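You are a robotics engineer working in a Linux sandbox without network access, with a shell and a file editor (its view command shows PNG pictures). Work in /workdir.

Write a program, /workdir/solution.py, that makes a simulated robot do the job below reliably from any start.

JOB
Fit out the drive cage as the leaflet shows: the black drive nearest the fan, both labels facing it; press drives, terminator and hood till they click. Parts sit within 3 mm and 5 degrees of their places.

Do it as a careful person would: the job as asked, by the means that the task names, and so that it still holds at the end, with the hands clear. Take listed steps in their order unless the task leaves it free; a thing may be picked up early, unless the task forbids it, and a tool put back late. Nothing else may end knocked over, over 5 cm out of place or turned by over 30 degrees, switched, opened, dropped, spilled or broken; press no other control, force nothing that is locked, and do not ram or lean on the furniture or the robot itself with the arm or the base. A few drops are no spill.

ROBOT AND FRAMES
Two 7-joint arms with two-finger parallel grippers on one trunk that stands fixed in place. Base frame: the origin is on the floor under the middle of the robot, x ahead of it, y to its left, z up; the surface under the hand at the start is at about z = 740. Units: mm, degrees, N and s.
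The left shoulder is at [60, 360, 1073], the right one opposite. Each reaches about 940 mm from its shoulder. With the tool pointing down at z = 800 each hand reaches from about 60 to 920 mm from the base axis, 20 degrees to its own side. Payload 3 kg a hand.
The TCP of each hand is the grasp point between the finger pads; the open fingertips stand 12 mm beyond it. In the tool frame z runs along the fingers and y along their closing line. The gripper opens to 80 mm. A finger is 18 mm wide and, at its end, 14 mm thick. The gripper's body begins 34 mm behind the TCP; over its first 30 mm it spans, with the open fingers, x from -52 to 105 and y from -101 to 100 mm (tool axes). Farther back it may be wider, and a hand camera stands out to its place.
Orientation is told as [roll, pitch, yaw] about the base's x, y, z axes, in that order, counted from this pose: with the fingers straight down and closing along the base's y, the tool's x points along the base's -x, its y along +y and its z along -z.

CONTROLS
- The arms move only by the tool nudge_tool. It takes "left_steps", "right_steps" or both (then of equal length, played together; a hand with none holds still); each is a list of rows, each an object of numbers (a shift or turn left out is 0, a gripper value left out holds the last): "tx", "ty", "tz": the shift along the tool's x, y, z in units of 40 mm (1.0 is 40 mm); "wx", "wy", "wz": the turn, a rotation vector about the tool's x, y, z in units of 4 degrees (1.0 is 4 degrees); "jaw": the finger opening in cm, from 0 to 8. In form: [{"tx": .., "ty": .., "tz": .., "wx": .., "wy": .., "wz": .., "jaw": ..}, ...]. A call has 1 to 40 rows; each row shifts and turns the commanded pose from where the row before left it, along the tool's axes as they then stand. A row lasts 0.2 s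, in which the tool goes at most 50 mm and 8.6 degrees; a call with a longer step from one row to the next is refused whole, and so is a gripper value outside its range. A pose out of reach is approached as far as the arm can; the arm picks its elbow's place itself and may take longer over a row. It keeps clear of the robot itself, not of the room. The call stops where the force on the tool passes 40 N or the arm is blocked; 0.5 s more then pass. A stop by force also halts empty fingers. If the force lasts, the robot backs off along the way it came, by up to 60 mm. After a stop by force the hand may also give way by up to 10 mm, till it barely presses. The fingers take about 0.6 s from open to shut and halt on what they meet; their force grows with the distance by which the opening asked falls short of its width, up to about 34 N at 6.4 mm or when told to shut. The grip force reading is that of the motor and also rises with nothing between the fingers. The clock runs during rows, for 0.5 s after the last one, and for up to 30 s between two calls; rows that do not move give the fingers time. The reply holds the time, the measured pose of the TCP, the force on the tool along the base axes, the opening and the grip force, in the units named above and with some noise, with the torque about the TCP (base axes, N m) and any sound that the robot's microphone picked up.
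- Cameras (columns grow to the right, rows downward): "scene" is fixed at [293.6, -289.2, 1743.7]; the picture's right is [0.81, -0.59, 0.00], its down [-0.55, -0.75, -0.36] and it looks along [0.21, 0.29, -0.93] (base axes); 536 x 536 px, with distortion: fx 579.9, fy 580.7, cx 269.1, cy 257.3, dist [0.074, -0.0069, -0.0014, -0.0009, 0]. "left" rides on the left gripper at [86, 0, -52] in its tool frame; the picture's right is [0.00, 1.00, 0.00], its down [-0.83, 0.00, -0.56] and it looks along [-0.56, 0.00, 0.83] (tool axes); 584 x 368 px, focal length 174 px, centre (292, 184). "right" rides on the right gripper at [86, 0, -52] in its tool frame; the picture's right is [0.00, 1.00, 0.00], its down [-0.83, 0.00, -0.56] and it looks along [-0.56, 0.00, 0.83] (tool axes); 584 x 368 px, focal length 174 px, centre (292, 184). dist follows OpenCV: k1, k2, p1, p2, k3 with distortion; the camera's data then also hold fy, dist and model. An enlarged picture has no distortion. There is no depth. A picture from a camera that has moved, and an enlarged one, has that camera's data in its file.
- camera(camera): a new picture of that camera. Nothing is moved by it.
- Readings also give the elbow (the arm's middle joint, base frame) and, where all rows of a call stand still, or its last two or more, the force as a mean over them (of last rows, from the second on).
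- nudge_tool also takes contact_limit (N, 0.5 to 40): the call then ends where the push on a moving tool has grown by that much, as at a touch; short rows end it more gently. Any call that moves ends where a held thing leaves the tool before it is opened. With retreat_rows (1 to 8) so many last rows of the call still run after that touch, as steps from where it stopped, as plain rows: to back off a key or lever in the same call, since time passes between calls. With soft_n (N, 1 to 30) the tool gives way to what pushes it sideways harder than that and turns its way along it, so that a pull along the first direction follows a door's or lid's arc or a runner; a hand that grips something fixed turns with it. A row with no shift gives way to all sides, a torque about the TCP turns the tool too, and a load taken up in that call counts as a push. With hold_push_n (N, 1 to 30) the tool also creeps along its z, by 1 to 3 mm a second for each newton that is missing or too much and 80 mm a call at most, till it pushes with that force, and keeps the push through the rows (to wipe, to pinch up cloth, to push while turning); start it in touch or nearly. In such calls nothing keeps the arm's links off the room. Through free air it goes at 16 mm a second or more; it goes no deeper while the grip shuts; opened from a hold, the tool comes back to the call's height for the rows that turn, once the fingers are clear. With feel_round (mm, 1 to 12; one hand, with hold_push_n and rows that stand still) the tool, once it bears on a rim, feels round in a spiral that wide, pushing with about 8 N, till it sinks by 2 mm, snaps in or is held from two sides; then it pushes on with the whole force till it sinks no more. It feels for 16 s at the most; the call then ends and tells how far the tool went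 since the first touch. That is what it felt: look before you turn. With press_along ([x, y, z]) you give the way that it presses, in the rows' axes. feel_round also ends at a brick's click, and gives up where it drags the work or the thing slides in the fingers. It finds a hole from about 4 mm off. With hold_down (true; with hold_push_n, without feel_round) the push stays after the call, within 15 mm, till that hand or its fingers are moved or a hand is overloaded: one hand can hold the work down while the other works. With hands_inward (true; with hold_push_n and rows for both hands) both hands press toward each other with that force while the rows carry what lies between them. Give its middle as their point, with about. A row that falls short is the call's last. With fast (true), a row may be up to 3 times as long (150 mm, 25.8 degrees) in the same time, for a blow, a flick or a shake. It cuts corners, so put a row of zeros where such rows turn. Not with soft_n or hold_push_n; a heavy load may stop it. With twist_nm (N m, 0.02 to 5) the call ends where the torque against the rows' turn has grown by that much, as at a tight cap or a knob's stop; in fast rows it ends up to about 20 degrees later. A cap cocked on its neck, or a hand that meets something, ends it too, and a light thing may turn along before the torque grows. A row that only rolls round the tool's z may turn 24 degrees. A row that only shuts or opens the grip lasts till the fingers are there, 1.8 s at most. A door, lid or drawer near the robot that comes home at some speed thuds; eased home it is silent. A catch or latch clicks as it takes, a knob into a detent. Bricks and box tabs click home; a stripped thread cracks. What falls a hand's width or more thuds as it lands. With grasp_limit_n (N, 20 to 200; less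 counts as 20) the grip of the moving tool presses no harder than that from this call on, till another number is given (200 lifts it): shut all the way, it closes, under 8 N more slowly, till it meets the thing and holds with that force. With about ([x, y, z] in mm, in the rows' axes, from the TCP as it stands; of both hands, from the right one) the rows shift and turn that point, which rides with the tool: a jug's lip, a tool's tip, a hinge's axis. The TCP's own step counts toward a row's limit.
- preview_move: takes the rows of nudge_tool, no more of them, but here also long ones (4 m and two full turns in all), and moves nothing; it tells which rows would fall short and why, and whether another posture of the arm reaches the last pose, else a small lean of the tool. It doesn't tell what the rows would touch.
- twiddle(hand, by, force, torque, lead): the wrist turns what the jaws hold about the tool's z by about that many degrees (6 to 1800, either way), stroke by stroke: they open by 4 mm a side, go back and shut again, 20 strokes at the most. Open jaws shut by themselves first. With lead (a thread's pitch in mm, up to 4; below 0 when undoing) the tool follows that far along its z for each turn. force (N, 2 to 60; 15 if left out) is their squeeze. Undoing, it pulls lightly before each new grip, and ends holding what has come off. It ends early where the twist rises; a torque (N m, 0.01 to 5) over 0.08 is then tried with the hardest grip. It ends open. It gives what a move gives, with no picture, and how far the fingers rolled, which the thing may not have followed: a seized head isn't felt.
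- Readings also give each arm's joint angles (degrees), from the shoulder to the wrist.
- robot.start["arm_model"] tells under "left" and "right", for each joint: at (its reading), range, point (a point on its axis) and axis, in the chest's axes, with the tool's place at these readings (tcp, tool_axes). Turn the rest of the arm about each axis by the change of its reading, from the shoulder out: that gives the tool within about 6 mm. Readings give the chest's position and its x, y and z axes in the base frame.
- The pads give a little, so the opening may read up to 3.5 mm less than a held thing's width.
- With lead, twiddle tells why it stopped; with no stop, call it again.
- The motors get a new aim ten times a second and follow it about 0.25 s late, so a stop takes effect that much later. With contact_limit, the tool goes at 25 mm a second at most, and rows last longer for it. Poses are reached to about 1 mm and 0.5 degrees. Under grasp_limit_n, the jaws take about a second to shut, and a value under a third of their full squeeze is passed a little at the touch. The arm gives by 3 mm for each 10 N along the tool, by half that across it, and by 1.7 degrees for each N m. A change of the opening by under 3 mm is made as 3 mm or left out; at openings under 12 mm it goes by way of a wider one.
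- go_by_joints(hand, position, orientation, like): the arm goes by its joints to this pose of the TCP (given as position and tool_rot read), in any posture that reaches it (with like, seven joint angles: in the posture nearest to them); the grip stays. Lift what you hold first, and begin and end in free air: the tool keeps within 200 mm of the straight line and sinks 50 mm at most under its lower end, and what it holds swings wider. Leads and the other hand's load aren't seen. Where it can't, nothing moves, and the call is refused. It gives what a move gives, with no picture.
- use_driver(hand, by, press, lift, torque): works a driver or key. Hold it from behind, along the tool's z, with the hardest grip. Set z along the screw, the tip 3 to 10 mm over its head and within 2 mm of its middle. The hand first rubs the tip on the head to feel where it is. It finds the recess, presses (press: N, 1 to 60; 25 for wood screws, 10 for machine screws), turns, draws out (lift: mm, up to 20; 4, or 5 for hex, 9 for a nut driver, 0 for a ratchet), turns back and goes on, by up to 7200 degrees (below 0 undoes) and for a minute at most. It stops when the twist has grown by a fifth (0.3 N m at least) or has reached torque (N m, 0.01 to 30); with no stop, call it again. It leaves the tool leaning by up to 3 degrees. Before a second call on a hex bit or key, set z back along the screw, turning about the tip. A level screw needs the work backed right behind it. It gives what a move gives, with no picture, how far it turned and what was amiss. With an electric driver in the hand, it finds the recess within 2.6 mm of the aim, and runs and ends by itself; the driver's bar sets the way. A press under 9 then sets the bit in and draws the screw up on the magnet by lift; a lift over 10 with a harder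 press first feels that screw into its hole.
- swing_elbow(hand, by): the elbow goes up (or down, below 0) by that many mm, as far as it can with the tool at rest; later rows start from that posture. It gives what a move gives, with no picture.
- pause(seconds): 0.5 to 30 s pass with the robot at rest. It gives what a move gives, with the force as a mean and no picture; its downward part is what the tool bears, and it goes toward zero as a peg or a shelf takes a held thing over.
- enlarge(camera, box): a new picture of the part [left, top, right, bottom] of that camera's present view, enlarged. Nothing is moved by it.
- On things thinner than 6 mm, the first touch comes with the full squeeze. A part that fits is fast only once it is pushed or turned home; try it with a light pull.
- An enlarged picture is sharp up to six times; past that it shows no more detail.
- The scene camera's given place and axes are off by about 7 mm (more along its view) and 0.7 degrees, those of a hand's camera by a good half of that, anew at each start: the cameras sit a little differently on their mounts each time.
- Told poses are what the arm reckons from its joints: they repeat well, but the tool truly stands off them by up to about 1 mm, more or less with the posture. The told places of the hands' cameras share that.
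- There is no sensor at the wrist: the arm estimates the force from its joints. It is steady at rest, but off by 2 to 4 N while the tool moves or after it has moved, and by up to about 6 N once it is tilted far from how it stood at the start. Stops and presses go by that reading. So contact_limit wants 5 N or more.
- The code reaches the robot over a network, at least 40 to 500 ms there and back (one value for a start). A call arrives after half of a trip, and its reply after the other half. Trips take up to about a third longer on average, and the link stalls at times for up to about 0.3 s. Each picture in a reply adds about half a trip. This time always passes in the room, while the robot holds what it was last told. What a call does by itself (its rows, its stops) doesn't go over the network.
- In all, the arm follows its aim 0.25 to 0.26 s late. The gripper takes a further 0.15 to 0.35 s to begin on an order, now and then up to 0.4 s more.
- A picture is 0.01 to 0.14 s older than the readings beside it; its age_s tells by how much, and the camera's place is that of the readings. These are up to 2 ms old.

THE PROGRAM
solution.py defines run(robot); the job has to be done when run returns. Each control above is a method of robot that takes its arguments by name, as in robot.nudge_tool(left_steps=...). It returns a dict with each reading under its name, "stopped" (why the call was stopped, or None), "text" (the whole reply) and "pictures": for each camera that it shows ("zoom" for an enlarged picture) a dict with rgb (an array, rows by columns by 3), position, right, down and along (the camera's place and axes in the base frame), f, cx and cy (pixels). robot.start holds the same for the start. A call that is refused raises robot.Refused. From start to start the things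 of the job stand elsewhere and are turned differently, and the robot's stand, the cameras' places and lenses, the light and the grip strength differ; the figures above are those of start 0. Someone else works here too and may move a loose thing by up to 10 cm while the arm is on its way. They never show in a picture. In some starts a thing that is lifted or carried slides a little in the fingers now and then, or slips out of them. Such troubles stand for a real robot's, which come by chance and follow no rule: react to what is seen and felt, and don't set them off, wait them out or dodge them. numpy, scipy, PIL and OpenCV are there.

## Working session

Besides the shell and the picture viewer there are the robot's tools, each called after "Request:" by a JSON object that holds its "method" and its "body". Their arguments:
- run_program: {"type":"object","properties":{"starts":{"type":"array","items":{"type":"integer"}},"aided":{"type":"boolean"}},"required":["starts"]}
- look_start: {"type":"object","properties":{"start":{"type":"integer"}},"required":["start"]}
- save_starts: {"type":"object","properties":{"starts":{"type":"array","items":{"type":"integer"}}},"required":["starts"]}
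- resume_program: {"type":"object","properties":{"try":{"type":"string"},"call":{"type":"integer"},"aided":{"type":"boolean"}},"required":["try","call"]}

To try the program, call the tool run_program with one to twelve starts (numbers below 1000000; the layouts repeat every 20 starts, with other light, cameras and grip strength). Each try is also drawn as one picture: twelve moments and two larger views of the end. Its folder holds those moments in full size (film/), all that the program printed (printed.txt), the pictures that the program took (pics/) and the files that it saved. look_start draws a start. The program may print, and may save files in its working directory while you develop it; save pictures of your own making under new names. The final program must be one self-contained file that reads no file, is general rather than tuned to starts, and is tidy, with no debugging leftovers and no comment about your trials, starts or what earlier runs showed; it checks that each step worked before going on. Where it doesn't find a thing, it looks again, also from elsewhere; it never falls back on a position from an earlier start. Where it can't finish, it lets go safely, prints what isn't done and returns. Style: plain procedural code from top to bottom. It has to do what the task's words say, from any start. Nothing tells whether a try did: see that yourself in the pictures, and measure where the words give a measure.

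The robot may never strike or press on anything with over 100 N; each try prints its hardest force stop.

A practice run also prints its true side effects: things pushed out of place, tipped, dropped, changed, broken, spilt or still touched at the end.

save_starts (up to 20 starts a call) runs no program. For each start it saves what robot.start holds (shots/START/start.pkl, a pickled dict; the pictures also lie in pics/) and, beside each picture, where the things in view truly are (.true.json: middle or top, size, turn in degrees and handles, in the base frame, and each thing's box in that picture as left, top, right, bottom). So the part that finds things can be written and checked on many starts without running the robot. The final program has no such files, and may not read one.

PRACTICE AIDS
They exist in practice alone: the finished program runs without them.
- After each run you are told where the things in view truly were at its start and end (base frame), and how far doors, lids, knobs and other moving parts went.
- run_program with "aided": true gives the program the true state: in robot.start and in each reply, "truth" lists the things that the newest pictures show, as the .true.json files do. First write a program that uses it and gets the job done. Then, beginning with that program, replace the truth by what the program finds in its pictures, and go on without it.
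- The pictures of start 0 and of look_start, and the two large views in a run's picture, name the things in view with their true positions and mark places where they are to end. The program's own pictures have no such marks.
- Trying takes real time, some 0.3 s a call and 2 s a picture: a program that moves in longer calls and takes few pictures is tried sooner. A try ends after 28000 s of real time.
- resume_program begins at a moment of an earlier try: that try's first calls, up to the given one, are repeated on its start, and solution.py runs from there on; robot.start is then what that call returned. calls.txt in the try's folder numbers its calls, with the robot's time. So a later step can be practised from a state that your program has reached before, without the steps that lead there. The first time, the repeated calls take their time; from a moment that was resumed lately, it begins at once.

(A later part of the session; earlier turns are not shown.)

```bash
cd /workdir && cat p3_motion.py
```

```text
# --------------------------------------------------------------------------------------------- motion

NOW = {}  # the robot and its latest readings
ARMS = {"left": dict(side=1), "right": dict(side=-1)}
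OTHER = {"left": "right", "right": "left"}
WORLD = {}  # the pose of each thing that is not in a hand
BASE = {}  # for each part, the holder or cage that it stands on; None if it lies loose
HINTS = {}  # for a part that has slipped out, the poses at which it may have come to rest
CLICKED = set()


class Trouble(Exception):
    """A step did not go as planned."""


def call(control, **arguments):
    try:
        reply = getattr(NOW["robot"], control)(**arguments)
    except NOW["robot"].Refused as refusal:
        raise Trouble(f"{control} was refused: {refusal}") from refusal
    NOW.update(reply)
    NOW["clicks"] += any(sound in str(reply.get("heard")) for sound in ("snap", "click"))
    return reply


def tool(hand):
    return frame(NOW[hand + "_position"], NOW[hand + "_tool_rot"]) @ DOWN


def pose_of(base):
    return WORLD[base] if base else np.eye(4)


def camera_pose(shot):
    pose = frame(shot["position"])
    pose[:3, :3] = Rotation.from_matrix(np.transpose([shot["right"], shot["down"], shot["along"]])).as_matrix()
    return pose


def wake(robot):
    NOW.update(robot.start, robot=robot, clicks=0)
    for notes in (WORLD, BASE, HINTS, CLICKED):
        notes.clear()
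    for hand, arm in ARMS.items():
        shot = robot.start["pictures"][hand]
        shoulder = NOW["chest position"] + np.dot(robot.start["arm_model"][hand]["point"][0], NOW["chest axes"])
        arm.update(aim=tool(hand), shoulder=shoulder, camera=inv(tool(hand)) @ camera_pose(shot), mount=np.eye(4),
                   lens={key: shot[key] for key in ("f", "cx", "cy")}, size=np.array(shot["rgb"].shape[1::-1]),
                   held=None)
    NOW["wall"] = ARMS["right"]["shoulder"][1] - 190  # the y beyond which the room is not taken to be free


def posture(hand, pose):
    """The arm at this tool pose, elbow up: elbow, wrist, the span from shoulder to wrist and the wrist's angles."""
    shoulder, (x, y, axis, tcp) = ARMS[hand]["shoulder"], np.moveaxis(pose[..., :3, :], -1, 0)
    forearm = unit(tcp - shoulder)
    for _ in range(4):
        out = unit(forearm - axis * dot(forearm, axis))
        wrist = tcp - 207 * axis - 88 * out
        way = unit(wrist - shoulder)
        span, up = dot(wrist - shoulder, way), unit((0, 0, 1) - way * way[..., 2:])
        near = (span ** 2 + 326.6 ** 2 - 392.8 ** 2) / (2 * span)
        elbow = shoulder + near * way + np.sqrt(np.maximum(326.6 ** 2 - near ** 2, 0)) * up
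        forearm = unit(wrist - elbow - 82 * up)
    roll, bend = np.arccos(np.clip([dot(unit(np.cross(forearm, axis)), np.cross(up, way)), dot(forearm, axis)], -1, 1))
    turn = -ARMS[hand]["side"] * np.arctan2(dot(out, y), -dot(out, x))
    return elbow, wrist, span[..., 0], np.degrees([roll, bend, turn])[..., 0]


def within_reach(hand, pose, span=706):
    """The pose, drawn level towards the shoulder as far as the arm needs."""
    for _ in range(3):
        inward = unit((ARMS[hand]["shoulder"] - pose[:3, 3]) * (1, 1, 0))
        pose = frame(inward * max(posture(hand, pose)[2] - span, 0)) @ pose
    return pose


def stance(hand, pose):
    """Position, roll, pitch and yaw, with the yaw counted within the wrist's range."""
    roll, pitch, yaw = Rotation.from_matrix((pose @ DOWN)[:3, :3]).as_euler("xyz", degrees=True)
    x, y, _ = pose[:3, 3] - ARMS[hand]["shoulder"]
    middle = np.degrees(np.arctan2(y, x)) - 45 * ARMS[hand]["side"]
    return np.r_[pose[:3, 3], roll, pitch, middle + wrap(yaw - middle)]


def line(hand, start, goal, step=40, eased=True):
    """Poses one row apart from `start` to `goal`."""
    a, b = stance(hand, start), stance(hand, goal)
    rows = max(np.linalg.norm((b - a)[:3]) / step, np.abs(b - a)[3:].sum() / 7.5)
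    count = int(rows) + (3 if eased and rows > .3 else 1)
    pace = np.minimum(np.minimum(np.arange(count) + 1, count - np.arange(count)), 3 if eased else 1) / 3
    return [frame(s[:3], s[3:]) @ DOWN for s in a + np.outer(np.cumsum(pace) / pace.sum(), b - a)]


def follow(hand, poses, jaw=None, **options):
    """Take the tool through poses that are one row apart; tells why it stopped, if it did."""
    arm = ARMS[hand]
    for first in range(0, len(poses), 40):
        batch = poses[first:first + 40]
        steps = [untwist(inv(a) @ b) / (40, 40, 40, 4, 4, 4) for a, b in zip([arm["aim"]] + batch, batch)]
        rows = [dict(zip(("tx", "ty", "tz", "wx", "wy", "wz"), step.tolist())) for step in steps]
        if jaw is not None:
            rows[0]["jaw"] = min(jaw / 10, 8)
        stopped = call("nudge_tool", **{hand + "_steps": rows}, **options)["stopped"]
        arm["aim"] = tool(hand) if stopped else batch[-1]
        if arm["held"] and NOW[hand + "_width"] < arm["width"] - 2:
            name, arm["held"] = arm["held"], None
            WORLD[name], BASE[name] = pose_of(BASE[name]) @ arm["origin"], None
            HINTS[name] = [standing(tool(hand) @ arm["grip"], TABLE - shape_of(name)["low"][2]), arm["goal"]]
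            raise Trouble(f"the {name} slipped out of the fingers")
        if stopped:
            return stopped
    return None


def glide(hand, poses, jaw=None):
    """A move through free air, which has to arrive."""
    stopped = follow(hand, poses, jaw)
    miss = untwist(inv(poses[-1]) @ tool(hand))
    if np.linalg.norm(miss[:3]) > 2.5 or np.linalg.norm(miss[3:]) > 1.5:
        ARMS[hand]["aim"] = tool(hand)
    if stopped or np.linalg.norm(miss[:3]) > 8 or np.linalg.norm(miss[3:]) > 4:
        raise Trouble(f"the {hand} arm did not arrive ({stopped or 'out of reach'})")


def move(hand, goal, step=40, jaw=None):
    glide(hand, line(hand, ARMS[hand]["aim"], goal, step), jaw)


def creep(hand, by, limit, up=(0, 0, 1)):
    """A straight move up or down, slowest near both ends, that ends at a push of `limit`; tells whether it did."""
    start, way = ARMS[hand]["aim"], [0]
    while way[-1] < abs(by):
        way.append(min(way[-1] + (4.9 if 26 < way[-1] < abs(by) - 18 else 2.2), abs(by)))
    stopped = follow(hand, [raised(start, np.sign(by) * gone, up) for gone in way[1:]], contact_limit=limit)
    if "row's line" in str(stopped):
        ARMS[hand]["aim"] = raised(start, (tool(hand) - start)[:3, 3] @ up, up)
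    return bool(stopped)


def descend(hand, goal):
    """Level to above the goal, then down to it; nothing may be in the way."""
    drop = max(ARMS[hand]["aim"][2, 3] - goal[2, 3], 0)
    move(hand, raised(goal, drop), 15)
    if drop > 0 and creep(hand, -drop, 8):
        move(hand, raised(ARMS[hand]["aim"], 8))
        raise Trouble(f"the {hand} hand met something on its way down")


def settle(hand, goal, tip):
    """Bring the point `tip` of the tool frame onto its place at `goal`, by the running mean of the arm's misses."""
    for count in (1, 2, 3):
        miss = carry(goal, tip) - carry(tool(hand), tip)
        if np.linalg.norm(miss[:2]) < .4 and abs(miss[2]) < 1:
            return
        move(hand, frame(miss / max(count - .5, 1)) @ ARMS[hand]["aim"])


def bear(hand, force):
    """Shift the aim by as much as the arm gives, so that the force on the tool comes close to this one."""
    axes, aim = tool(hand)[:3, :3], ARMS[hand]["aim"]
    shift = axes @ ((NOW[hand + "_force"] - force) @ axes * (.13, .13, .29))
    follow(hand, [frame(shift * part) @ aim for part in (.5, 1, 1, 1, 1)])


def jaws(hand, opening):
    follow(hand, [ARMS[hand]["aim"]], opening)
    follow(hand, [ARMS[hand]["aim"]] * 2)
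    return NOW[hand + "_width"]


def ceiling():
    """A height a little above all things."""
    return max([outline(name, place)[:, 2].max() for name, place in WORLD.items()] + [TABLE + 165]) + 22


def aloft(pose, load=None):
    """The pose, raised so that the hand and its load (name and grip) pass over all things."""
    points = gripper(80)["points"] if load is None else np.r_[gripper(80)["points"], outline(*load)]
    return raised(pose, max(ceiling() - carry(pose, points)[:, 2].min(), 0))


def load_of(hand):
    return (ARMS[hand]["held"], ARMS[hand]["grip"]) if ARMS[hand]["held"] else None


def straighten(hand):
    """Turns of the hand draw the elbow aside; bring it back to the top, with the tool where it is."""
    joints, (x, y, _) = np.array(NOW[hand + "_joint angles"]), tool(hand)[:3, 3] - ARMS[hand]["shoulder"]
    if abs(joints[2]) > 15:
        joints[[0, 2]] = np.degrees(np.arctan2(y, x)), 0
        call("go_by_joints", hand=hand, position=NOW[hand + "_position"], orientation=NOW[hand + "_tool_rot"],
             like=joints.tolist())
        ARMS[hand]["aim"] = tool(hand)


def travel(hand, goal, jaw=None):
    """Up and across to above the goal, with the other arm out of the way. Empty fingers take the opening."""
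    start, load = ARMS[hand]["aim"], load_of(hand)
    if not np.allclose(goal, parking(hand)):
        park(OTHER[hand])
    up = within_reach(hand, aloft(start, load))
    path = [] if np.allclose(start, up, atol=.5) else line(hand, start, up)
    if not load:
        if path:
            glide(hand, path)
        straighten(hand)
        path = []
    for pose in line(hand, up, aloft(goal, load), 36):
        path += line(hand, ([ARMS[hand]["aim"]] + path)[-1], within_reach(hand, aloft(pose, load)), 48, False)
    glide(hand, path, None if load else jaw)
    if not load:
        straighten(hand)


def parking(hand):
    """The left hand waits out to its side, the right one short of the wall."""
    shoulder = ARMS[hand]["shoulder"]
    aside = 280 if hand == "left" else NOW["wall"] + 190 - shoulder[1]
    return frame(shoulder + (0, 0, 77), (0, 0, np.degrees(np.arcsin(aside / 480)))) @ frame((480, 0, 0)) @ DOWN


def park(hand):
    if np.linalg.norm((ARMS[hand]["aim"] - parking(hand))[:3, 3]) > 20:
        travel(hand, parking(hand))


def clearance(hand, pose, opening, things):
    """The least gap between the hand or forearm at this pose and the table, the wall, the leaflet or the things."""
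    body = gripper(opening)
    elbow, wrist = posture(hand, pose)[:2]
    forearm = wrist + np.outer(np.linspace(0, 1, 9), elbow - wrist)
    points = carry(pose, body["points"][::3])
    bounds = np.array([(0, 0, 1), (0, 1, 0), (-.81, 0, .58)])
    limits = (bounds * (NOW["back"], NOW["wall"], TABLE)).sum(1)
    gap = (np.minimum((carry(pose, body["points"]) @ bounds.T).min(0), (forearm @ bounds.T).min(0) - 65) - limits).min()
    for name, place in things.items():
        shape = shape_of(name)
        if gap > 0 and np.linalg.norm(place[:2, 3] - pose[:2, 3]) < 450:
            gap = min(gap, distance(shape, carry(inv(place), points)).min(),
                      distance(shape, carry(inv(place), forearm)).min() - 65,
                      distance(body, carry(inv(pose) @ place, shape["points"][::2])).min())
    return gap
```

```bash
cd /workdir && cat p4_plan.py
```

```text
# -------------------------------------------------------------------------------------------- looking

SURE = .5  # the share of its edges that has to show for a thing to count as seen


def look(hand, points=None):
    """A picture from the hand's camera, enlarged to these points."""
    arm = ARMS[hand]
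    zoom, middle = 1, arm["size"] / 2
    if points is not None:
        lens = dict(pose=tool(hand) @ arm["camera"] @ arm["mount"], f=arm["lens"]["f"],
                    centre=np.array([arm["lens"]["cx"], arm["lens"]["cy"]]))
        pixels = np.clip(project(lens, points), 0, arm["size"])
        zoom = np.clip((arm["size"] / (np.ptp(pixels, axis=0) + 16)).min(), 1, 5)
        middle = (pixels.min(0) + pixels.max(0)) / 2
    if zoom < 1.1:
        shot = call("camera", camera=hand)["pictures"][hand]
    else:
        half = arm["size"] / zoom / 2
        middle = np.clip(middle, half, arm["size"] - half)
        shot = call("enlarge", camera=hand, box=np.r_[middle - half, middle + half].tolist())["pictures"]["zoom"]
    fingers = solid(finger_blocks(max(NOW[hand + "_width"], 0), 2))
    return prepare(shot, camera_pose(shot) @ arm["mount"], [(fingers, tool(hand))])


def scene_without(*names):
    """The shapes and poses of all other things, those in the hands too."""
    held = {arm["held"]: tool(hand) @ arm["grip"] for hand, arm in ARMS.items() if arm["held"]}
    return [(shape_of(name), pose) for name, pose in {**WORLD, **held}.items() if name not in names]


def riders(base):
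    return [name for name in WORLD if BASE.get(name) == base]


def shift_base(base, pose):
    """Note a new pose of the cage or a holder; the parts on it go along."""
    for name in riders(base):
        WORLD[name] = standing(pose) @ inv(standing(WORLD[base])) @ WORLD[name]
    WORLD[base] = pose


def viewpoint(hand, target, span, yaw=0, pitch=0):
    """A tool pose above all things with the target `span` from the camera, clear of the fingers in the picture."""
    x, y, _ = target - ARMS[hand]["shoulder"]
    pose = frame(angles=(0, pitch, np.degrees(np.arctan2(y, x)) + yaw)) @ DOWN
    pose = frame(target - carry(pose, ARMS[hand]["camera"][:3, 3] + span * np.array([-.35, 0, .94]))) @ pose
    pose[1, 3] = max(pose[1, 3], NOW["wall"] + 150)
    return within_reach(hand, aloft(pose, load_of(hand)), 690)


def best_match(shape, guesses, picture, scene, spread):
    fits = [fit(shape, guess, [picture], scene, spread) for guess in guesses]
    return max(fits, key=lambda result: result[1], default=(None, 0))


def refine(name, guess, picture, spreads, axes=None):
    """Fit a thing within ever wider doubts; a wider one counts only if it explains the picture clearly better."""
    fits = [fit(shape_of(name), guess, [picture], scene_without(name), spread, axes) for spread in spreads]
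    return fits[np.argmax([share - .05 * rank for rank, (_, share) in enumerate(fits)])]


def cuts(name, pose):
    """How many edge points have to cut into the table or another thing if a part lies at about this pose."""
    shape, counts = shape_of(name), []
    near = [(other, place) for other, place in scene_without(name)
            if distance(other, carry(inv(place) @ pose, shape["points"][::5])).min() < 15]
    if any(other is shape and np.linalg.norm(carry(place - pose, middle_of(shape))) < 14 for other, place in near):
        return len(shape["points"])
    for shift in ((0, 0, 3), (2, 0, 3), (-2, 0, 3), (0, 2, 3), (0, -2, 3)):
        moved = frame(shift) @ pose
        counts.append((carry(moved, shape["points"])[:, 2] < TABLE - 3).sum())
        for other, place in near:
            counts[-1] += (distance(other, carry(inv(place) @ moved, shape["points"])) < -.3).sum()
            counts[-1] += (distance(shape, carry(inv(moved) @ place, other["points"])) < -.3).sum()
        if counts[-1] < 4:
            break
    return min(counts)


def in_view(name, pose, picture):
    """Whether other things hide less than half of a part."""
    shown, whole = (edges_in(picture, shape_of(name), pose, scene)[4].sum() for scene in (scene_without(name), []))
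    return shown > whole / 2


def discover(hand, base, around, load):
    """Find the cage or a holder, with this load of parts, round a spot, from one standpoint after another."""
    shape = joined([(SHAPES[base], np.eye(4))] + [(shape_of(name), place) for name, place in load.items()])
    for shift, yaw in (((0, 0), 0), ((-40, 120), -25), ((-40, -120), 25), ((80, 0), 0)):
        spot = np.r_[np.add(around[:2], shift), TABLE]
        travel(hand, viewpoint(hand, spot, 480, yaw), 80)
        scene, picture = scene_without(*WORLD), look(hand)
        pose, share = best_match(shape, search(shape, TABLE, picture, spot, 280, 6), picture, scene, (5, 5, 5, .6, .6, 2))
        if share > SURE - .1:
            pose, share = fit(shape, pose, [look(hand, carry(pose, shape["points"]))], scene, (3, 3, 3, .6, .6, 1))
            if share > SURE:
                return standing(pose)
    raise Trouble(f"the {base} was not found")


def base_stands(hand, base, picture):
    """Whether the cage or holder is where it was; if not, it is searched for."""
    pose, share = fit(SHAPES[base], standing(WORLD[base]), [picture], scene_without(base), (2.5, 2.5, .4, .15, .15, 1))
    if 0 < share < SURE - .05:
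        load = {name: inv(WORLD[base]) @ WORLD[name] for name in riders(base)}
        pose = discover(hand, base, WORLD[base][:3, 3], load)
    shift_base(base, pose)
    return share >= SURE - .05


def check_part(hand, name):
    """Look at a part that is about to be taken, and note its pose; it has to be about where it was."""
    before = WORLD[name]
    picture = look(hand, outline(name, before))
    axes = frame(outline(name, before).mean(0))
    seen, share = refine(name, before, picture, [(2, 2, .05, .05, .05, 2), (4, 4, 2, 3, 3, 3)], axes)
    if share > SURE:
        WORLD[name] = seen
    if gap_between(name, before, seen) > 8 if share > SURE else BASE[name]:
        BASE[name] = None
        raise Trouble(f"the {name} is not where it was")


def gap_between(name, first, second):
    return np.linalg.norm(outline(name, first) - outline(name, second), axis=1).max()


def calibrate(hand):
    """Find how the camera sits on the hand: seen from several sides, the cage has to stay in one place."""
    cage, views = WORLD["cage"], []
    for yaw, pitch in ((0, 15), (-55, 0), (-35, -30), (0, 0), (35, -30), (55, 0)):
        travel(hand, viewpoint(hand, carry(cage, (10, -20, 90)), 270, yaw, pitch))
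        picture = look(hand, carry(cage, SHAPES["cage"]["points"]))
        seen, share = fit(SHAPES["cage"], cage, [picture], scene_without("cage"), (6, 6, 6, 1.5, 1.5, 1.5))
        if share > SURE:
            views.append((picture, seen))
    if len(views) < 4:
        raise Trouble("the cage did not show from enough sides")
    marks = SHAPES["cage"]["points"][::150]

    def misses(x):
        place = cage @ twist(x[6:])
        pixels = [project(picture, carry(seen, marks))
                  - project(dict(picture, pose=picture["pose"] @ twist(x[:6])), carry(place, marks))
                  for picture, seen in views]
        return np.r_[np.ravel(pixels) / 1.5, x[:6] / (4, 4, 6, .6, .6, .6), x[8:11] / (.1, .03, .03)]

    result = least_squares(misses, np.zeros(12), loss="soft_l1")
    NOW["residual"] = np.sqrt((result.fun[:-9].reshape(len(views), -1) ** 2).mean(1))
    if NOW["residual"].max() > 1.3:
        raise Trouble("the views of the cage do not agree")
    ARMS[hand]["mount"] = ARMS[hand]["mount"] @ twist(result.x[:6])
    WORLD["cage"] = standing(cage @ twist(result.x[6:]))


def take_stock(hand, holder, around):
    """Find a holder and its parts."""
    stock = STOCK[holder]
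    WORLD[holder] = discover(hand, holder, around, {name: place for name, place in stock.items() if name != "hood"})
    for name, place in stock.items():
        WORLD[name], BASE[name] = WORLD[holder] @ place, holder
    travel(hand, viewpoint(hand, carry(WORLD[holder], (0, 0, 70)), 340))
    picture = look(hand, np.concatenate([outline(name, WORLD[name]) for name in (holder, *stock)]))
    for name in stock:
        seen, share = fit(shape_of(name), WORLD[name], [picture], scene_without(name), (2, 2, .05, .05, .05, 2))
        if share < SURE - .08:
            seek(name)
        else:
            WORLD[name] = seen


def ranked(name, guesses, pictures, doubt):
    """The fitted guesses with their ratings, best first; a mostly hidden pose or one inside other things rates low."""
    shape, scene, results = shape_of(name), scene_without(name), []
    spread = np.repeat((1, 150 / np.linalg.norm(shape["high"] - shape["low"])), 3) * doubt
    for guess in guesses:
        pose, share = fit(shape, guess, pictures, scene, spread)
        shown = np.mean([edges_in(picture, shape, pose, scene)[4].sum() for picture in pictures]) / len(shape["points"])
        results.append((pose, share * min(shown / .06, 1) - min(cuts(name, pose), 60) / 300))
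    return sorted(results, key=lambda result: -result[1])


def resting(name, angles, picture, around, count):
    """Likely poses of a part that rests on the table or a plate, turned by these angles from upright."""
    rest = frame(angles=angles) @ frame(-middle_of(shape_of(name)))
    shape = joined([(shape_of(name), rest)])
    poses = (pose @ rest for pose in search(shape, TABLE + 6 - shape["low"][2], picture, around, 200, 12 * count))
    return list(itertools.islice((pose for pose in poses if cuts(name, pose) < 4 and in_view(name, pose, picture)), count))


def view(target, half, span, yaw, pitch):
    """A picture of the room round a target, from the hand on its side."""
    hand = "left" if target[1] > WORLD["cage"][1, 3] else "right"
    travel(hand, viewpoint(hand, target, span, yaw, pitch), 80)
    return look(hand, target + np.multiply(half, list(itertools.product((-1, 1), repeat=3))))


def inspect(name, pose):
    """Look closely, from three sides, at where a part seems to lie; tells whether it does, and notes its pose."""
    shape, box = shape_of(name), outline(name, pose)
    pictures = [view(box.mean(0), np.ptp(box, axis=0) / 2 + 10, 250, *side) for side in ((0, 20), (-75, -5), (75, -5))]
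    pose = ranked(name, [pose] + locate(shape, pictures, scene_without(name), box.mean(0), 50, 2), pictures, 4)[0][0]
    flips = [frame(middle_of(shape), angles) @ frame(-middle_of(shape)) for angles in np.r_[[(0, 0, 0)], 180 * np.eye(3)]]
    pose, rating = ranked(name, [pose @ flip for flip in flips], pictures, 2.5)[0]
    if rating > SURE - .08:
        WORLD[name], HINTS[name] = pose, []
    return rating > SURE - .08


def seek(name):
    """Search for a part round its last place, or below where it slipped out, from more and more sides."""
    hints, pictures, tried = [*HINTS.get(name, ()), WORLD[name]], [], []
    spot = np.r_[hints[0][:2, 3], TABLE + 30]
    for standpoints in ([(0, 0, 0)], [(0, -65, 0), (0, 65, 0)], [(200, 0, 10), (-200, 0, 10), (0, 0, 35)]):
        for aside, yaw, pitch in standpoints:
            pictures.append(view(spot + (0, aside, 0), (200, 200, 30), 400, yaw, pitch))
        guesses = hints + resting(name, (0, 0, 0), pictures[-1], spot, 8)
        if len(pictures) > 1:
            guesses += locate(shape_of(name), pictures, scene_without(name), spot, 400, 5)
            for angles in ((90, 0, 0), (-90, 0, 0), (0, 90, 0), (0, -90, 0)):
                guesses += resting(name, angles, pictures[-3], spot, 2)
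        for pose, rating in ranked(name, guesses, pictures, 4.5)[:len(standpoints)]:
            middle = outline(name, pose).mean(0)
            if rating > (.3 if len(pictures) > 1 else SURE) and all(np.linalg.norm(middle - old) > 12 for old in tried):
                if inspect(name, pose):
                    return
                tried.append(middle)
    raise Trouble(f"the {name} was not found")


# ------------------------------------------------------------------------------------------- planning

# The usual ways to take each kind of part: the middle of its top, how far below that the fingertips may reach,
# and for each way the yaw of the hand, the width between the pads and a penalty.
HANDLES = {
    "rail": ((-2, 0, 146), 17, ((90, 4, 0), (0, 26.8, 2))),
    "silver drive": ((0, 0, 147), 18, ((0, 26, 0),)),
    "black drive": ((0, 0, 147), 18, ((0, 26, 0),)),
    "fan": ((0, 0, 102), 19, ((90, 29.4, 0),)),
    "filter": ((0, 0, 102), 19, ((90, 29.6, 0),)),
    "terminator": ((0, 0, 30), 22, ((0, 47.4, 0), (90, 16, 0))),
    "hood": ((0, 0, 54), 17, ((0, 11.7, 0), (90, 56.7, 1))),
}
LEDGES = {"fan": [frame((55, y, 9.6)) for y in (-13, -75)],  # where the rail holder can keep a part for the other hand
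          "terminator": [frame((x, -50.3, 33.4), (0, 0, yaw)) for x in (52, 66) for yaw in (90, -90)]}
PLAY = 12  # how much wider than a part the fingers stand beside it
PAD = np.array(list(itertools.product(np.linspace(-6.5, 6.5, 4), [0], np.linspace(-3.5, 9.5, 4))))

# A hold is a way to take a part: the tool's pose on the part as the fingers shut, and once the part has turned to
# lie flat between the pads; the opening before and the width after; and a penalty.
HOLD = np.dtype([("before", float, (4, 4)), ("after", float, (4, 4)), ("opening", int), ("width", float),
                 ("penalty", float)])


def usual_holds(name):
    top, depth, ways = HANDLES[kind(name)]
    holds = []
    for (yaw, width, penalty), flip, pitch in itertools.product(ways, (0, 180), range(-40, 16, 5)):
        lean = np.radians(abs(pitch))
        pose = frame(np.add(top, (0, 0, 12 * np.cos(lean) + 9 * np.sin(lean) - depth)), (0, pitch, yaw + flip)) @ DOWN
        holds.append((pose, pose, round(width + PLAY), width, penalty + (max(pitch, 0) / 14) ** 2))
    return np.array(holds, HOLD)


def faces_between(shape, axes, points):
    """Where lines through the points, along one of the shape's axes, first and last meet it within the jaws' reach."""
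    points, reach = points[:, :, None], 33 * axes[:, None, None]
    met = ((points + reach > shape["lows"]) & (points - reach < shape["highs"])).all(3)
    return (np.where(met, (axes @ shape["lows"].T)[:, None], 1e3).min(2),
            np.where(met, (axes @ shape["highs"].T)[:, None], -1e3).max(2))


def chance_holds(name, place, count=20000):
    """Holds for a part that has fallen, drawn by lot: from any side, on any two opposite faces, square or askew."""
    shape, holds = shape_of(name), np.zeros(count, HOLD)
    closing = np.r_[np.eye(3), -np.eye(3)][LOT.integers(6, size=count)]
    along = unit(np.cross(closing, LOT.normal(size=(count, 3))))
    at = LOT.uniform(shape["low"] - 12, shape["high"] + 12, (count, 3))
    skew = LOT.uniform(-1, 1, (count, 3)) * (20, 0, 32) * (LOT.random((count, 3)) < .5)
    holds["after"] = np.eye(4)
    holds["after"][:, :3] = np.stack([np.cross(closing, along), closing, along, at], 2)
    first, last = faces_between(shape, np.abs(closing), carry(holds["after"], PAD))
    width, middle = last.max(1) - first.min(1), (last.max(1) + first.min(1)) / 2
    holds["after"][:, :3, 3] += np.abs(closing) * (middle[:, None] - at)
    holds["before"] = holds["after"]
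    holds["before"][:, :3, :3] = holds["after"][:, :3, :3] @ Rotation.from_rotvec(skew, degrees=True).as_matrix()
    holds["width"], holds["opening"] = width, 2 * np.round((width + PLAY + .6 * np.linalg.norm(skew, axis=1)) / 2)
    holds["penalty"] = 2 + ((skew / 12) ** 2).sum(1) + np.linalg.norm(at - middle_of(shape), axis=1) / 50
    holds = holds[(width > 2.5) & (holds["opening"] <= 80) & np.isfinite(leaning(place @ holds["before"]))]
    aside = (holds["before"] - holds["after"])[:, None, :3, 1] * holds["width"][:, None, None] / 2
    ends = [faces_between(shape, np.abs(holds["after"][:, :3, 1]), carry(holds["before"], PAD) + side * aside)
            for side in (-1, 1)]
    touch = np.min([(last - first > holds["width"][:, None] - 1).sum(1) for first, last in ends], 0)
    holds["penalty"] += 6 / np.sqrt(np.maximum(touch, 1))
    return roomy(name, place, holds[touch > 0])


def roomy(name, place, holds):
    """A quick sieve: the holds at which neither the fingertips nor the palm plainly run into something."""
    scene = scene_without(name) + [(shape_of(name), place)]
    corners = np.array([(x, y, 13) for x in (-10, 10) for y in (-15, -.01, .01, 15)])
    tips = carry(place @ holds["before"], corners + holds["opening"][:, None, None] * np.sign(corners) * (0, .5, 0))
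    free = tips[..., 2].min(1) > TABLE
    for shape, pose in scene:
        if distance(shape, carry(inv(pose) @ place, [middle_of(shape_of(name))])) < 250:
            local = carry(inv(place @ holds["before"][free]) @ pose, shape["points"][::1 + len(shape["points"]) // 400])
            palm = ((np.abs(local[..., :2]) < (28, 105)).all(2) & (local[..., 2] < -32)).any(1)
            free[free] = ~palm & (distance(shape, carry(inv(pose), tips[free].reshape(-1, 3))).reshape(-1, 8).min(1) > 0)
    return holds[free]


def leaning(poses):
    lean = np.degrees(np.arccos(np.clip(-poses[:, 2, 2], -1, 1)))
    return np.where(lean < 66, lean / 30 + (lean / 35) ** 2, np.inf)


def strain(hand, poses):
    """How awkward each pose is for the arm; infinite where the arm cannot take it."""
    side, (_, wrist, span, (roll, bend, turn)) = ARMS[hand]["side"], posture(hand, poses)
    x, y, _ = (poses[:, :3, 3] - ARMS[hand]["shoulder"]).T
    upright = wrap(45 + side * (heading(poses @ DOWN) - np.degrees(np.arctan2(y, x))))
    spare = 164 - np.maximum(abs(upright), abs(upright + wrap(turn + 45 - upright)))
    apart = np.minimum(side * poses[:, 1, 3], side * wrist[:, 1]) - side * parking(OTHER[hand])[1, 3]
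    able = (300 < span) & (span < 706) & (spare > 14) & (apart > 260) & (roll < 95) & (bend > 8)
    excess = np.maximum([(span - 660) / 30, (45 - spare) / 20, (roll - bend) / 25], 0)
    return np.where(able, (excess ** 2).sum(0), np.inf)


def effort(hand, name, place, tools):
    """How awkward it is to hold a part at a place, and above it, with the tool at each of these poses on it."""
    high = raised(place, ceiling() - outline(name, place)[:, 2].min())
    return leaning(place @ tools) + np.maximum(strain(hand, place @ tools), strain(hand, high @ tools))


def way_out(place, on_part):
    """The direction in which the fingers leave a part: along it if it about stands, else as steeply as they can."""
    closing = (place @ on_part)[:3, 1]
    return place[:3, 2] * np.sign(place[2, 2]) if abs(place[2, 2]) > .75 else unit((0, 0, 1) - closing * closing[2])


def is_free(hand, name, place, on_part, opening):
    """Whether the open hand has room round a part at this place, and on its way there."""
    return all(clearance(hand, raised(place @ on_part, by, way_out(place, on_part)), opening, WORLD | {name: place}) > 1.2
               for by in (0, 10, 25))


def plans(name, start, goals, fallen=False):
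    """For each goal to which one hand can bring a part, the easiest way to do so; the easiest goals come first."""
    holds = usual_holds(name)
    for _ in range(40 * fallen):
        if len(holds) < 1500:
            holds = np.r_[holds, chance_holds(name, start)]
    costs = np.array([[effort(hand, name, goal, holds["after"]) for goal in goals] for hand in ARMS])
    costs += [[effort(hand, name, start, holds["before"]) + holds["penalty"]] for hand in ARMS]
    places = [raised(goal, 7 * (outline(name, goal)[:, 2].min() < TABLE + 1)) for goal in goals]  # fingers may land first
    for _ in range(600):
        side, goal, index = np.unravel_index(costs.argmin(), costs.shape)
        hand, hold = list(ARMS)[side], holds[index]
        if costs.min() == np.inf:
            return
        if not is_free(hand, name, start, hold["before"], hold["opening"]):
            costs[side, :, index] = np.inf
        elif not is_free(hand, name, places[goal], hold["after"], round(hold["width"] + PLAY)):
            costs[side, goal, index] = np.inf
        else:
            yield dict(zip(HOLD.names, hold), hand=hand, goal=goal, cost=costs.min())
            costs[:, goal] = np.inf


def cost_of(name, start, goal):
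    return next(plans(name, start, [goal]), dict(cost=100))["cost"]


def pockets(name):
    """The free pockets and ledges of the holders that can take a part, each as the holder and a seat on it."""
    own = [(holder, seat @ frame(angles=(0, 0, yaw))) for holder, stock in STOCK.items() for other, seat in stock.items()
           for yaw in (0, 180) if kind(other) == kind(name)]
    spots = own + [("rail holder", seat) for seat in LEDGES.get(name, ())]
    return [(holder, seat) for holder, seat in spots if cuts(name, WORLD[holder] @ seat) < 4]


def clearings(name, rests, room):
    """Places on the bare table, with this much room, for a part that is turned from upright by one of these angles."""
    spots = []
    low, high = (NOW["back"] - 310, NOW["wall"] + 120, 0), (NOW["back"] - 90, WORLD["rail holder"][1, 3] + 290, 360)
    for (x, y, yaw), angles in zip(LOT.uniform(low, high, (1000, 3)), itertools.cycle(rests)):
        pose = frame((x, y, 0), (0, 0, yaw)) @ frame(angles=angles) @ frame(-middle_of(shape_of(name)))
        pose = raised(pose, TABLE - outline(name, pose)[:, 2].min())
        points = carry(pose, shape_of(name)["points"][::5])
        if all(distance(shape, carry(inv(place), points)).min() > room for shape, place in scene_without(name)):
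            spots.append((None, pose))
    return spots[:80]


def route(name, start, goal, stages):
    """The cost of an easy way to a goal, with at most one stop of each stage, the last stage first; its first leg."""
    way = next(plans(name, start, [pose_of(goal[0]) @ goal[1]]), None)
    best = (way["cost"], way, goal) if way else (np.inf, None, None)
    for fallen, stage in [(False, 0)] + [(True, stage) for stage in range(len(stages))] if stages else ():
        places = [pose_of(base) @ seat for base, seat in stages[stage]]
        for way in itertools.islice(plans(name, start, places, fallen), 6) if places and not best[1] else ():
            if way["cost"] + 15 * (stage > 1) < best[0]:
                cost = way["cost"] + route(name, places[way["goal"]], goal, stages[:stage])[0]
                if cost < best[0]:
                    best = cost, way, stages[stage][way["goal"]]
    return best
```

```bash
cd /workdir && cat p5_job.py; cat f.sh; cat lg.py; cat st.py; cat ed.py
```

```text
# ------------------------------------------------------------------------------------------------ job

RAILS = [f"rail {number}" for number in (1, 2, 3, 4)]
RAIL_SEATS = [frame((x, y, 20), (0, 0, 180 * (x > 0))) for x in (-51.1, 51.1) for y in (-25, 25)]
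SEATS = {"silver drive": frame((0, 25, 20)), "black drive": frame((0, -25, 20)), "fan": frame((0, -67.45, 44.7)),
         "filter": frame((0, -86.8, 44.7)), "terminator": frame((108.2, -87, 23.4)), "hood": frame((0, 0, 136.8))}
RISE = {"rail": 125, "silver drive": 146, "black drive": 146, "fan": 101, "filter": 101, "terminator": 7, "hood": 31}
CLICKS = ("silver drive", "black drive", "terminator", "hood")


def hover(name, way, gap):
    """The tool's pose at this distance before it takes a part."""
    return raised(WORLD[name] @ way["before"], gap, way_out(WORLD[name], way["before"]))


def approach(name, way):
    """Bring open fingers round a part, looking at it on the way."""
    hand, home, up = way["hand"], BASE[name], way_out(WORLD[name], way["before"])
    travel(hand, hover(name, way, 45), way["opening"])
    if home and not base_stands(hand, home, look(hand, outline(home, WORLD[home]))):
        raise Trouble(f"the {home} has moved")
    if tool(hand)[2, 3] > hover(name, way, 45)[2, 3] + 20:
        check_part(hand, name)
        descend(hand, hover(name, way, 45))
    check_part(hand, name)
    move(hand, hover(name, way, 26))
    settle(hand, hover(name, way, 26), (0, 0, 0))
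    if creep(hand, -26, 8, up):
        if (tool(hand) - hover(name, way, 0))[:3, 3] @ up > 3:
            raise Trouble(f"the fingers met something beside the {name}")
        move(hand, raised(tool(hand), 1, up))


def pick(name, way, goal):
    """Take a part and lift it a little."""
    approach(name, way)
    hand, grasp, up = way["hand"], hover(name, way, 0), way_out(WORLD[name], way["before"])
    grip = twist(untwist(inv(tool(hand)) @ grasp) * (1, 0, 1, 0, 1, 0)) @ inv(way["after"])
    width = jaws(hand, 0)
    if not max(way["width"] - 4.5, 1.5) < width < way["opening"] - PLAY + 3:
        jaws(hand, way["opening"])
        raise Trouble(f"the fingers missed the {name}")
    ARMS[hand].update(held=name, grip=grip, taken=grip, width=min(width, way["width"]), goal=goal,
                      origin=inv(pose_of(BASE[name])) @ WORLD.pop(name))
    if creep(hand, 45, 15, up):
        creep(hand, (grasp - tool(hand))[:3, 3] @ up, 15, up)
        release(hand, BASE[name])
        if name in CLICKS and gap_between(name, WORLD[name], WORLD["cage"] @ SEATS[name]) < 3:
            CLICKED.add(name)
        raise Trouble(f"the {name} does not come free")


def measure(hand, base, seat):
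    """Find the held part and the thing that is to take it in one picture; tells whether that thing has stayed."""
    arm = ARMS[hand]
    name, part = arm["held"], tool(hand) @ arm["taken"]
    mouth = outline(name, WORLD[base] @ seat if base else part)
    picture = look(hand, np.r_[outline(name, part), mouth + (25, 25, 0), mouth - (25, 25, 0)])
    axes = frame(tool(hand)[:3, 3], (0, 0, heading(tool(hand))))
    spreads = [(.8, 1.2, .5, .3, .5, .5), (.8, 1.2, 8, .3, .5, .5), (3, 1.2, 6, .3, 4, .5)]
    if not BASE[name]:
        spreads = [(1.5, 1.2, 1.5, .7, 1.5, .7), (3, 1.5, 6, 3, 4, 4), (5, 3, 6, 8, 8, 12)]
    seen, share = refine(name, part, picture, spreads, axes)
    if share < SURE - .05:
        raise Trouble(f"the {name} does not show in the hand")
    arm["grip"] = inv(tool(hand)) @ seen
    if gap_between(name, seen, part) > 4:
        arm["taken"] = arm["grip"]
    return not base or base_stands(hand, base, picture)


def align(hand, base, seat):
    """Bring the held part to just above the mouth of its seat."""
    arm = ARMS[hand]
    name, over = arm["held"], raised(seat, RISE[kind(arm["held"])] + 6)
    for _ in range(6):
        if not measure(hand, base, seat):
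            travel(hand, pose_of(base) @ over @ inv(arm["grip"]))
            continue
        goal = pose_of(base) @ over @ inv(arm["grip"])
        if posture(hand, goal)[2] > 712:
            raise Trouble(f"the {name}'s place is out of reach")
        miss = np.linalg.norm(((goal - tool(hand)) @ arm["grip"])[:3, 3])
        if tool(hand)[2, 3] > goal[2, 3] + 4:
            descend(hand, goal)
        elif np.abs(untwist(inv(goal) @ tool(hand))[3:]).max() > .6 or miss > 4:
            move(hand, goal)
        settle(hand, goal, arm["grip"][:3, 3])
        if miss < 3:
            return
    raise Trouble(f"the {name} could not be lined up")


def height_left(hand, base, seat):
    return (tool(hand) @ ARMS[hand]["grip"] - pose_of(base) @ seat)[2, 3]


def sink(hand, base, seat):
    """Lower the held part as far as it goes; once it is in the mouth, a light catch gets another push."""
    for limit in (7, 8, 11):
        touched = creep(hand, -height_left(hand, base, seat) - 9, limit)
        if not touched or not 7 < height_left(hand, base, seat) < RISE[kind(ARMS[hand]["held"])] - 22:
            break
    return height_left(hand, base, seat) if touched else np.inf


def press(hand, clicks, rest):
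    """Press the held part straight down, harder and harder, and ease off again; tells whether it has clicked."""
    for force in (13, 18, 22, 26, 29, 32, 34, 34, 34):
        if NOW["clicks"] == clicks:
            bear(hand, rest + (0, 0, force))
    if NOW["clicks"] > clicks:
        CLICKED.add(ARMS[hand]["held"])
    for force in (18, 4, 2):
        bear(hand, rest + (0, 0, force))
    return NOW["clicks"] > clicks


def insert(hand, base, seat):
    """Put the held part into its seat, trying again a little aside where it catches."""
    arm, clicks = ARMS[hand], NOW["clicks"]
    name = arm["held"]
    latches = name in CLICKS and base == "cage"
    travel(hand, pose_of(base) @ seat @ inv(arm["grip"]))
    for offset in ((0, 0), (0, 0), (1, 0), (-1, 0), (0, 1), (0, -1)):
        align(hand, base, seat @ frame((*offset, 0)))
        top, rest = arm["aim"], np.array(NOW[hand + "_force"])
        height = sink(hand, base, seat)
        if height < 9 and press(hand, clicks, rest) if latches else height < (3.5 if base else 15):
            if not base:
                bear(hand, rest + (0, 0, 1.5))
            return
        if creep(hand, top[2, 3] - arm["aim"][2, 3], 14) and latches and height_left(hand, base, seat) < 2:
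            CLICKED.add(name)
            return
    raise Trouble(f"the {name} does not go home")


def release(hand, base):
    arm = ARMS[hand]
    name, arm["held"] = arm["held"], None
    WORLD[name], BASE[name] = tool(hand) @ arm["grip"], base
    jaws(hand, NOW[hand + "_width"] + PLAY)
    move(hand, raised(arm["aim"], 45), 10)


def seated(hand, name, seat):
    """Whether a part that has been let go is seen in its seat, from here or from a second standpoint."""
    for yaw in (None, -30, 30):
        top = outline(name, WORLD["cage"] @ seat)[1::2]
        if yaw is not None:
            travel(hand, viewpoint(hand, top.mean(0), 200, yaw))
        picture = look(hand, np.r_[top + (30, 30, 10), top - (30, 30, 40)])
        if base_stands(hand, "cage", picture):
            place = WORLD["cage"] @ seat
            seen, share = refine(name, place, picture, [(.5, .5, .7, .2, .2, .7), (1.5, 1.5, 5, 1, 1, 2)])
            if share > SURE - .05 and gap_between(name, seen, place) < 3:
                WORLD[name] = standing(WORLD["cage"]) @ seat
                return True
    return False


def put_back(hand):
    """Return the held part to where it was taken from, or at least set it down there."""
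    arm = ARMS[hand]
    base = "cage" if arm["held"] in CLICKED else BASE[arm["held"]]
    if arm["held"] not in CLICKED:
        try:
            insert(hand, base, arm["origin"])
        except Trouble:
            if not arm["held"]:
                return
            travel(hand, pose_of(base) @ arm["origin"] @ inv(arm["grip"]))
            creep(hand, -height_left(hand, base, arm["origin"]) - 25, 7)
    release(hand, base)


def next_leg(name, goal):
    """The next way and stop for a part: the goal, else a pocket, else the table, standing or first lying on it."""
    _, way, stop = route(name, WORLD[name], goal, [pockets(name)])
    if not way:
        stands = [] if "drive" in name else clearings(name, [(0, 0, 0)], 35)
        beds = [clearings(name, [rest, -rest], 55) for rest in np.array([(0, 90, 0), (90, 0, 0)])]
        _, way, stop = route(name, WORLD[name], goal, [pockets(name), stands, *beds])
    if not way:
        raise Trouble(f"no arm can bring the {name} to its place")
    return way, stop


def install(name, seat):
    """Bring a part to its seat in the cage, in one leg or several."""
    for _ in range(6):
        if name in CLICKED:
            WORLD[name], BASE[name] = WORLD["cage"] @ seat, "cage"
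            return
        if not BASE[name]:
            seek(name)
        if name == "hood":
            seat = min((seat, seat @ HALF_TURN), key=lambda pose: cost_of(name, WORLD[name], WORLD["cage"] @ pose))
        way, (base, stop) = next_leg(name, ("cage", seat))
        pick(name, way, pose_of(base) @ stop)
        insert(way["hand"], base, stop)
        release(way["hand"], base)
        WORLD[name] = pose_of(base) @ stop
        if base == "cage" and (seated(way["hand"], name, seat) or name in CLICKED):
            return
        if base == "cage":
            BASE[name] = None
            break
    raise Trouble(f"the {name} does not sit in its place")


def survey(hand, holder):
    """Find the cage, calibrate the hand's camera on it, and find the holder on that side."""
    WORLD["cage"] = discover(hand, "cage", (650, 0), {})
    calibrate(hand)
    take_stock(hand, holder, WORLD["cage"][:2, 3] + (-20, 280 * ARMS[hand]["side"]))
    if hand == "right":
        NOW["wall"] = WORLD[holder][1, 3] - 340
    else:
        NOW["back"] = max(np.mean([WORLD[holder][0, 3] for holder in STOCK]) + 200,
                          outline("cage", WORLD["cage"])[:, 0].max() + 40)  # the leaflet leans back from this x


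def empty_hands():
    for hand, arm in ARMS.items():
        if arm["held"]:
            put_back(hand)


def attempt(step, *arguments):
    """Do a step and tell whether it worked; after a trouble, the hands are emptied."""
    try:
        step(*arguments)
        return True
    except Trouble as trouble:
        print(f"Trouble: {trouble}.")
    empty_hands()
    return False


def fit_out(to_do):
    """Install the listed parts in their order and strike them off; a troublesome rail waits for the other rails."""
    for hand, arm in ARMS.items():
        move(hand, raised(arm["aim"], max(parking(hand)[2, 3] - arm["aim"][2, 3], 0)))
    for hand, holder in (("right", "drive holder"), ("left", "rail holder")):
        if not any(attempt(survey, hand, holder) for _ in range(4)):
            return
    costs = np.array([[cost_of(name, WORLD[name], WORLD["cage"] @ seat) for seat in RAIL_SEATS] for name in RAILS])
    seats = {RAILS[i]: RAIL_SEATS[j] for i, j in zip(*linear_sum_assignment((costs + 1) ** 2))} | SEATS
    troubles = dict.fromkeys(to_do, 0)
    while to_do and max(troubles.values()) < 8:
        name = min((name for name in to_do if kind(name) == kind(to_do[0])), key=lambda name: troubles[name] // 2)
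        if attempt(install, name, seats[name]):
            to_do.remove(name)
        else:
            troubles[name] += 1


def run(robot):
    wake(robot)
    to_do = RAILS + list(SEATS)
    for step in (lambda: fit_out(to_do), empty_hands, lambda: park("left"), lambda: park("right")):
        try:
            step()
        except Trouble as trouble:
            print(f"Trouble: {trouble}.")
    print(f"Not done: {', '.join(to_do)}." if to_do else "The cage is fitted out.")
f () 
{ 
    awk -F'[][ ]+' -v a=$2 -v b=$3 '$2>=a && $2<=b' runs/$1/log.txt | grep -v "fit#.*\(ranked\|base_st\)\|ranked\|inspect" | sed 's/array//g; s/  */ /g' | cut -c1-${4:-300}
}
"""lg.py run: compact digest of logs"""
import sys,glob,re
for d in sorted(glob.glob(f'/workdir/runs/{sys.argv[1]}*')):
    L=open(d+'/log.txt').read().splitlines();print('##',d.split('/')[-1],L[-1][:60])
    out=[];cur=''
    for l in L:
        m=re.match(r'\[\s*(\d+)\s+(\d+)\]\s+(.*)',l)
        if not m:
            if 'Error' in l: out.append(l)
            continue
        n,t,x=m.groups()
        if '=====' in x: out.append(cur);cur=f"[{n}] {x.split('= ')[-1]}:"
        elif x.startswith('fit#'):
            k=re.match(r'fit#(\d+) (\S+) (.*) pic\d+ f=\d+ share=(\S+)',x)
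            if float(k[4])<float(sys.argv[2] if len(sys.argv)>2 else .53): cur+=f" #{k[1]}:{k[2][:4]}:{k[3]}={k[4]}"
        elif x.startswith('pick ->'): cur+=' '+x[10].upper()
        elif x.startswith('sink'): cur+=' sink'+x[7:]
        elif x.startswith('bear'): cur+='p'
        elif x.startswith('press'): cur+=' z'+re.findall(r'-?\d+\.\d*',x)[2]
        elif x.startswith('seated'): cur+=' ok' if 'True' in x else ' NOTSEEN'
        elif x.startswith('next_leg'):
            k=re.match(r"next_leg -> \('', '(.)\w+', 'cost', (\S+), 'w', (\d+), 'skew', array\((.*?)\), 'lean', (.*?\]), 'to', (.*?),",x)
            if k[6]!="'cage'" or float(k[2])>6: cur+=f" {{c{k[2]} w{k[3]} sk{re.sub(r'[.][0-9]*| ','',k[4])} {k[5].replace(' ','')} {k[6]}}}"
        elif x.startswith('seek ->'): cur+=' found:'+re.sub(r' +',' ',x[8:])
        elif x.startswith('DROP at'): cur+=' DROP'
        elif x.startswith(('seek','discover','put_back')) and '->' not in x: cur+=f' <{x}@{n}>'
        elif x.startswith('calibrate ->'): cur+=' cal'+x[x.rindex('array(')+6:-2].replace(' ','')
        elif x.startswith(('TROUBLE in install','TROUBLE in survey','REFUSED')): cur+=f' !{n}[{x[18:110]}]'
        elif '!!' in x: cur+=f" !!{n}[{x[x.index('!!')+2:][:110]}]"
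        if "'heard'" in x: cur+=' *'+x[x.index("'heard'")+10:].split("'")[0]
    print('\n'.join(out+[cur]))
from tp4 import *
import glob,re
np.set_printoptions(precision=1,suppress=True,linewidth=200)
def state(run,call):
    d=glob.glob(f'/workdir/runs/{run}*')[0];setup(int(d.split('start')[1])%20)
    S=pickle.load(open(f'{d}/state_{call}.pkl','rb'))
    for k in('ARMS','WORLD','BASE','HINTS'): globals()[k].clear();globals()[k].update(S[k])
    NOW.update(S['keep'])
def sub(f,a,b):
    s=open(f).read(); assert s.count(a)==1,(f,s.count(a),a[:70]); open(f,'w').write(s.replace(a,b))
def setdef(f,name,text):
    import re
    s=open(f).read(); m=re.search(r'^def '+name+r'\(.*?(?=\n\n\n|\n\n[^\s]|\Z)',s,re.S|re.M); assert m,name
    open(f,'w').write(s[:m.start()]+text.strip('\n')+s[m.end():]+('\n' if m.end()==len(s) else ''))
```

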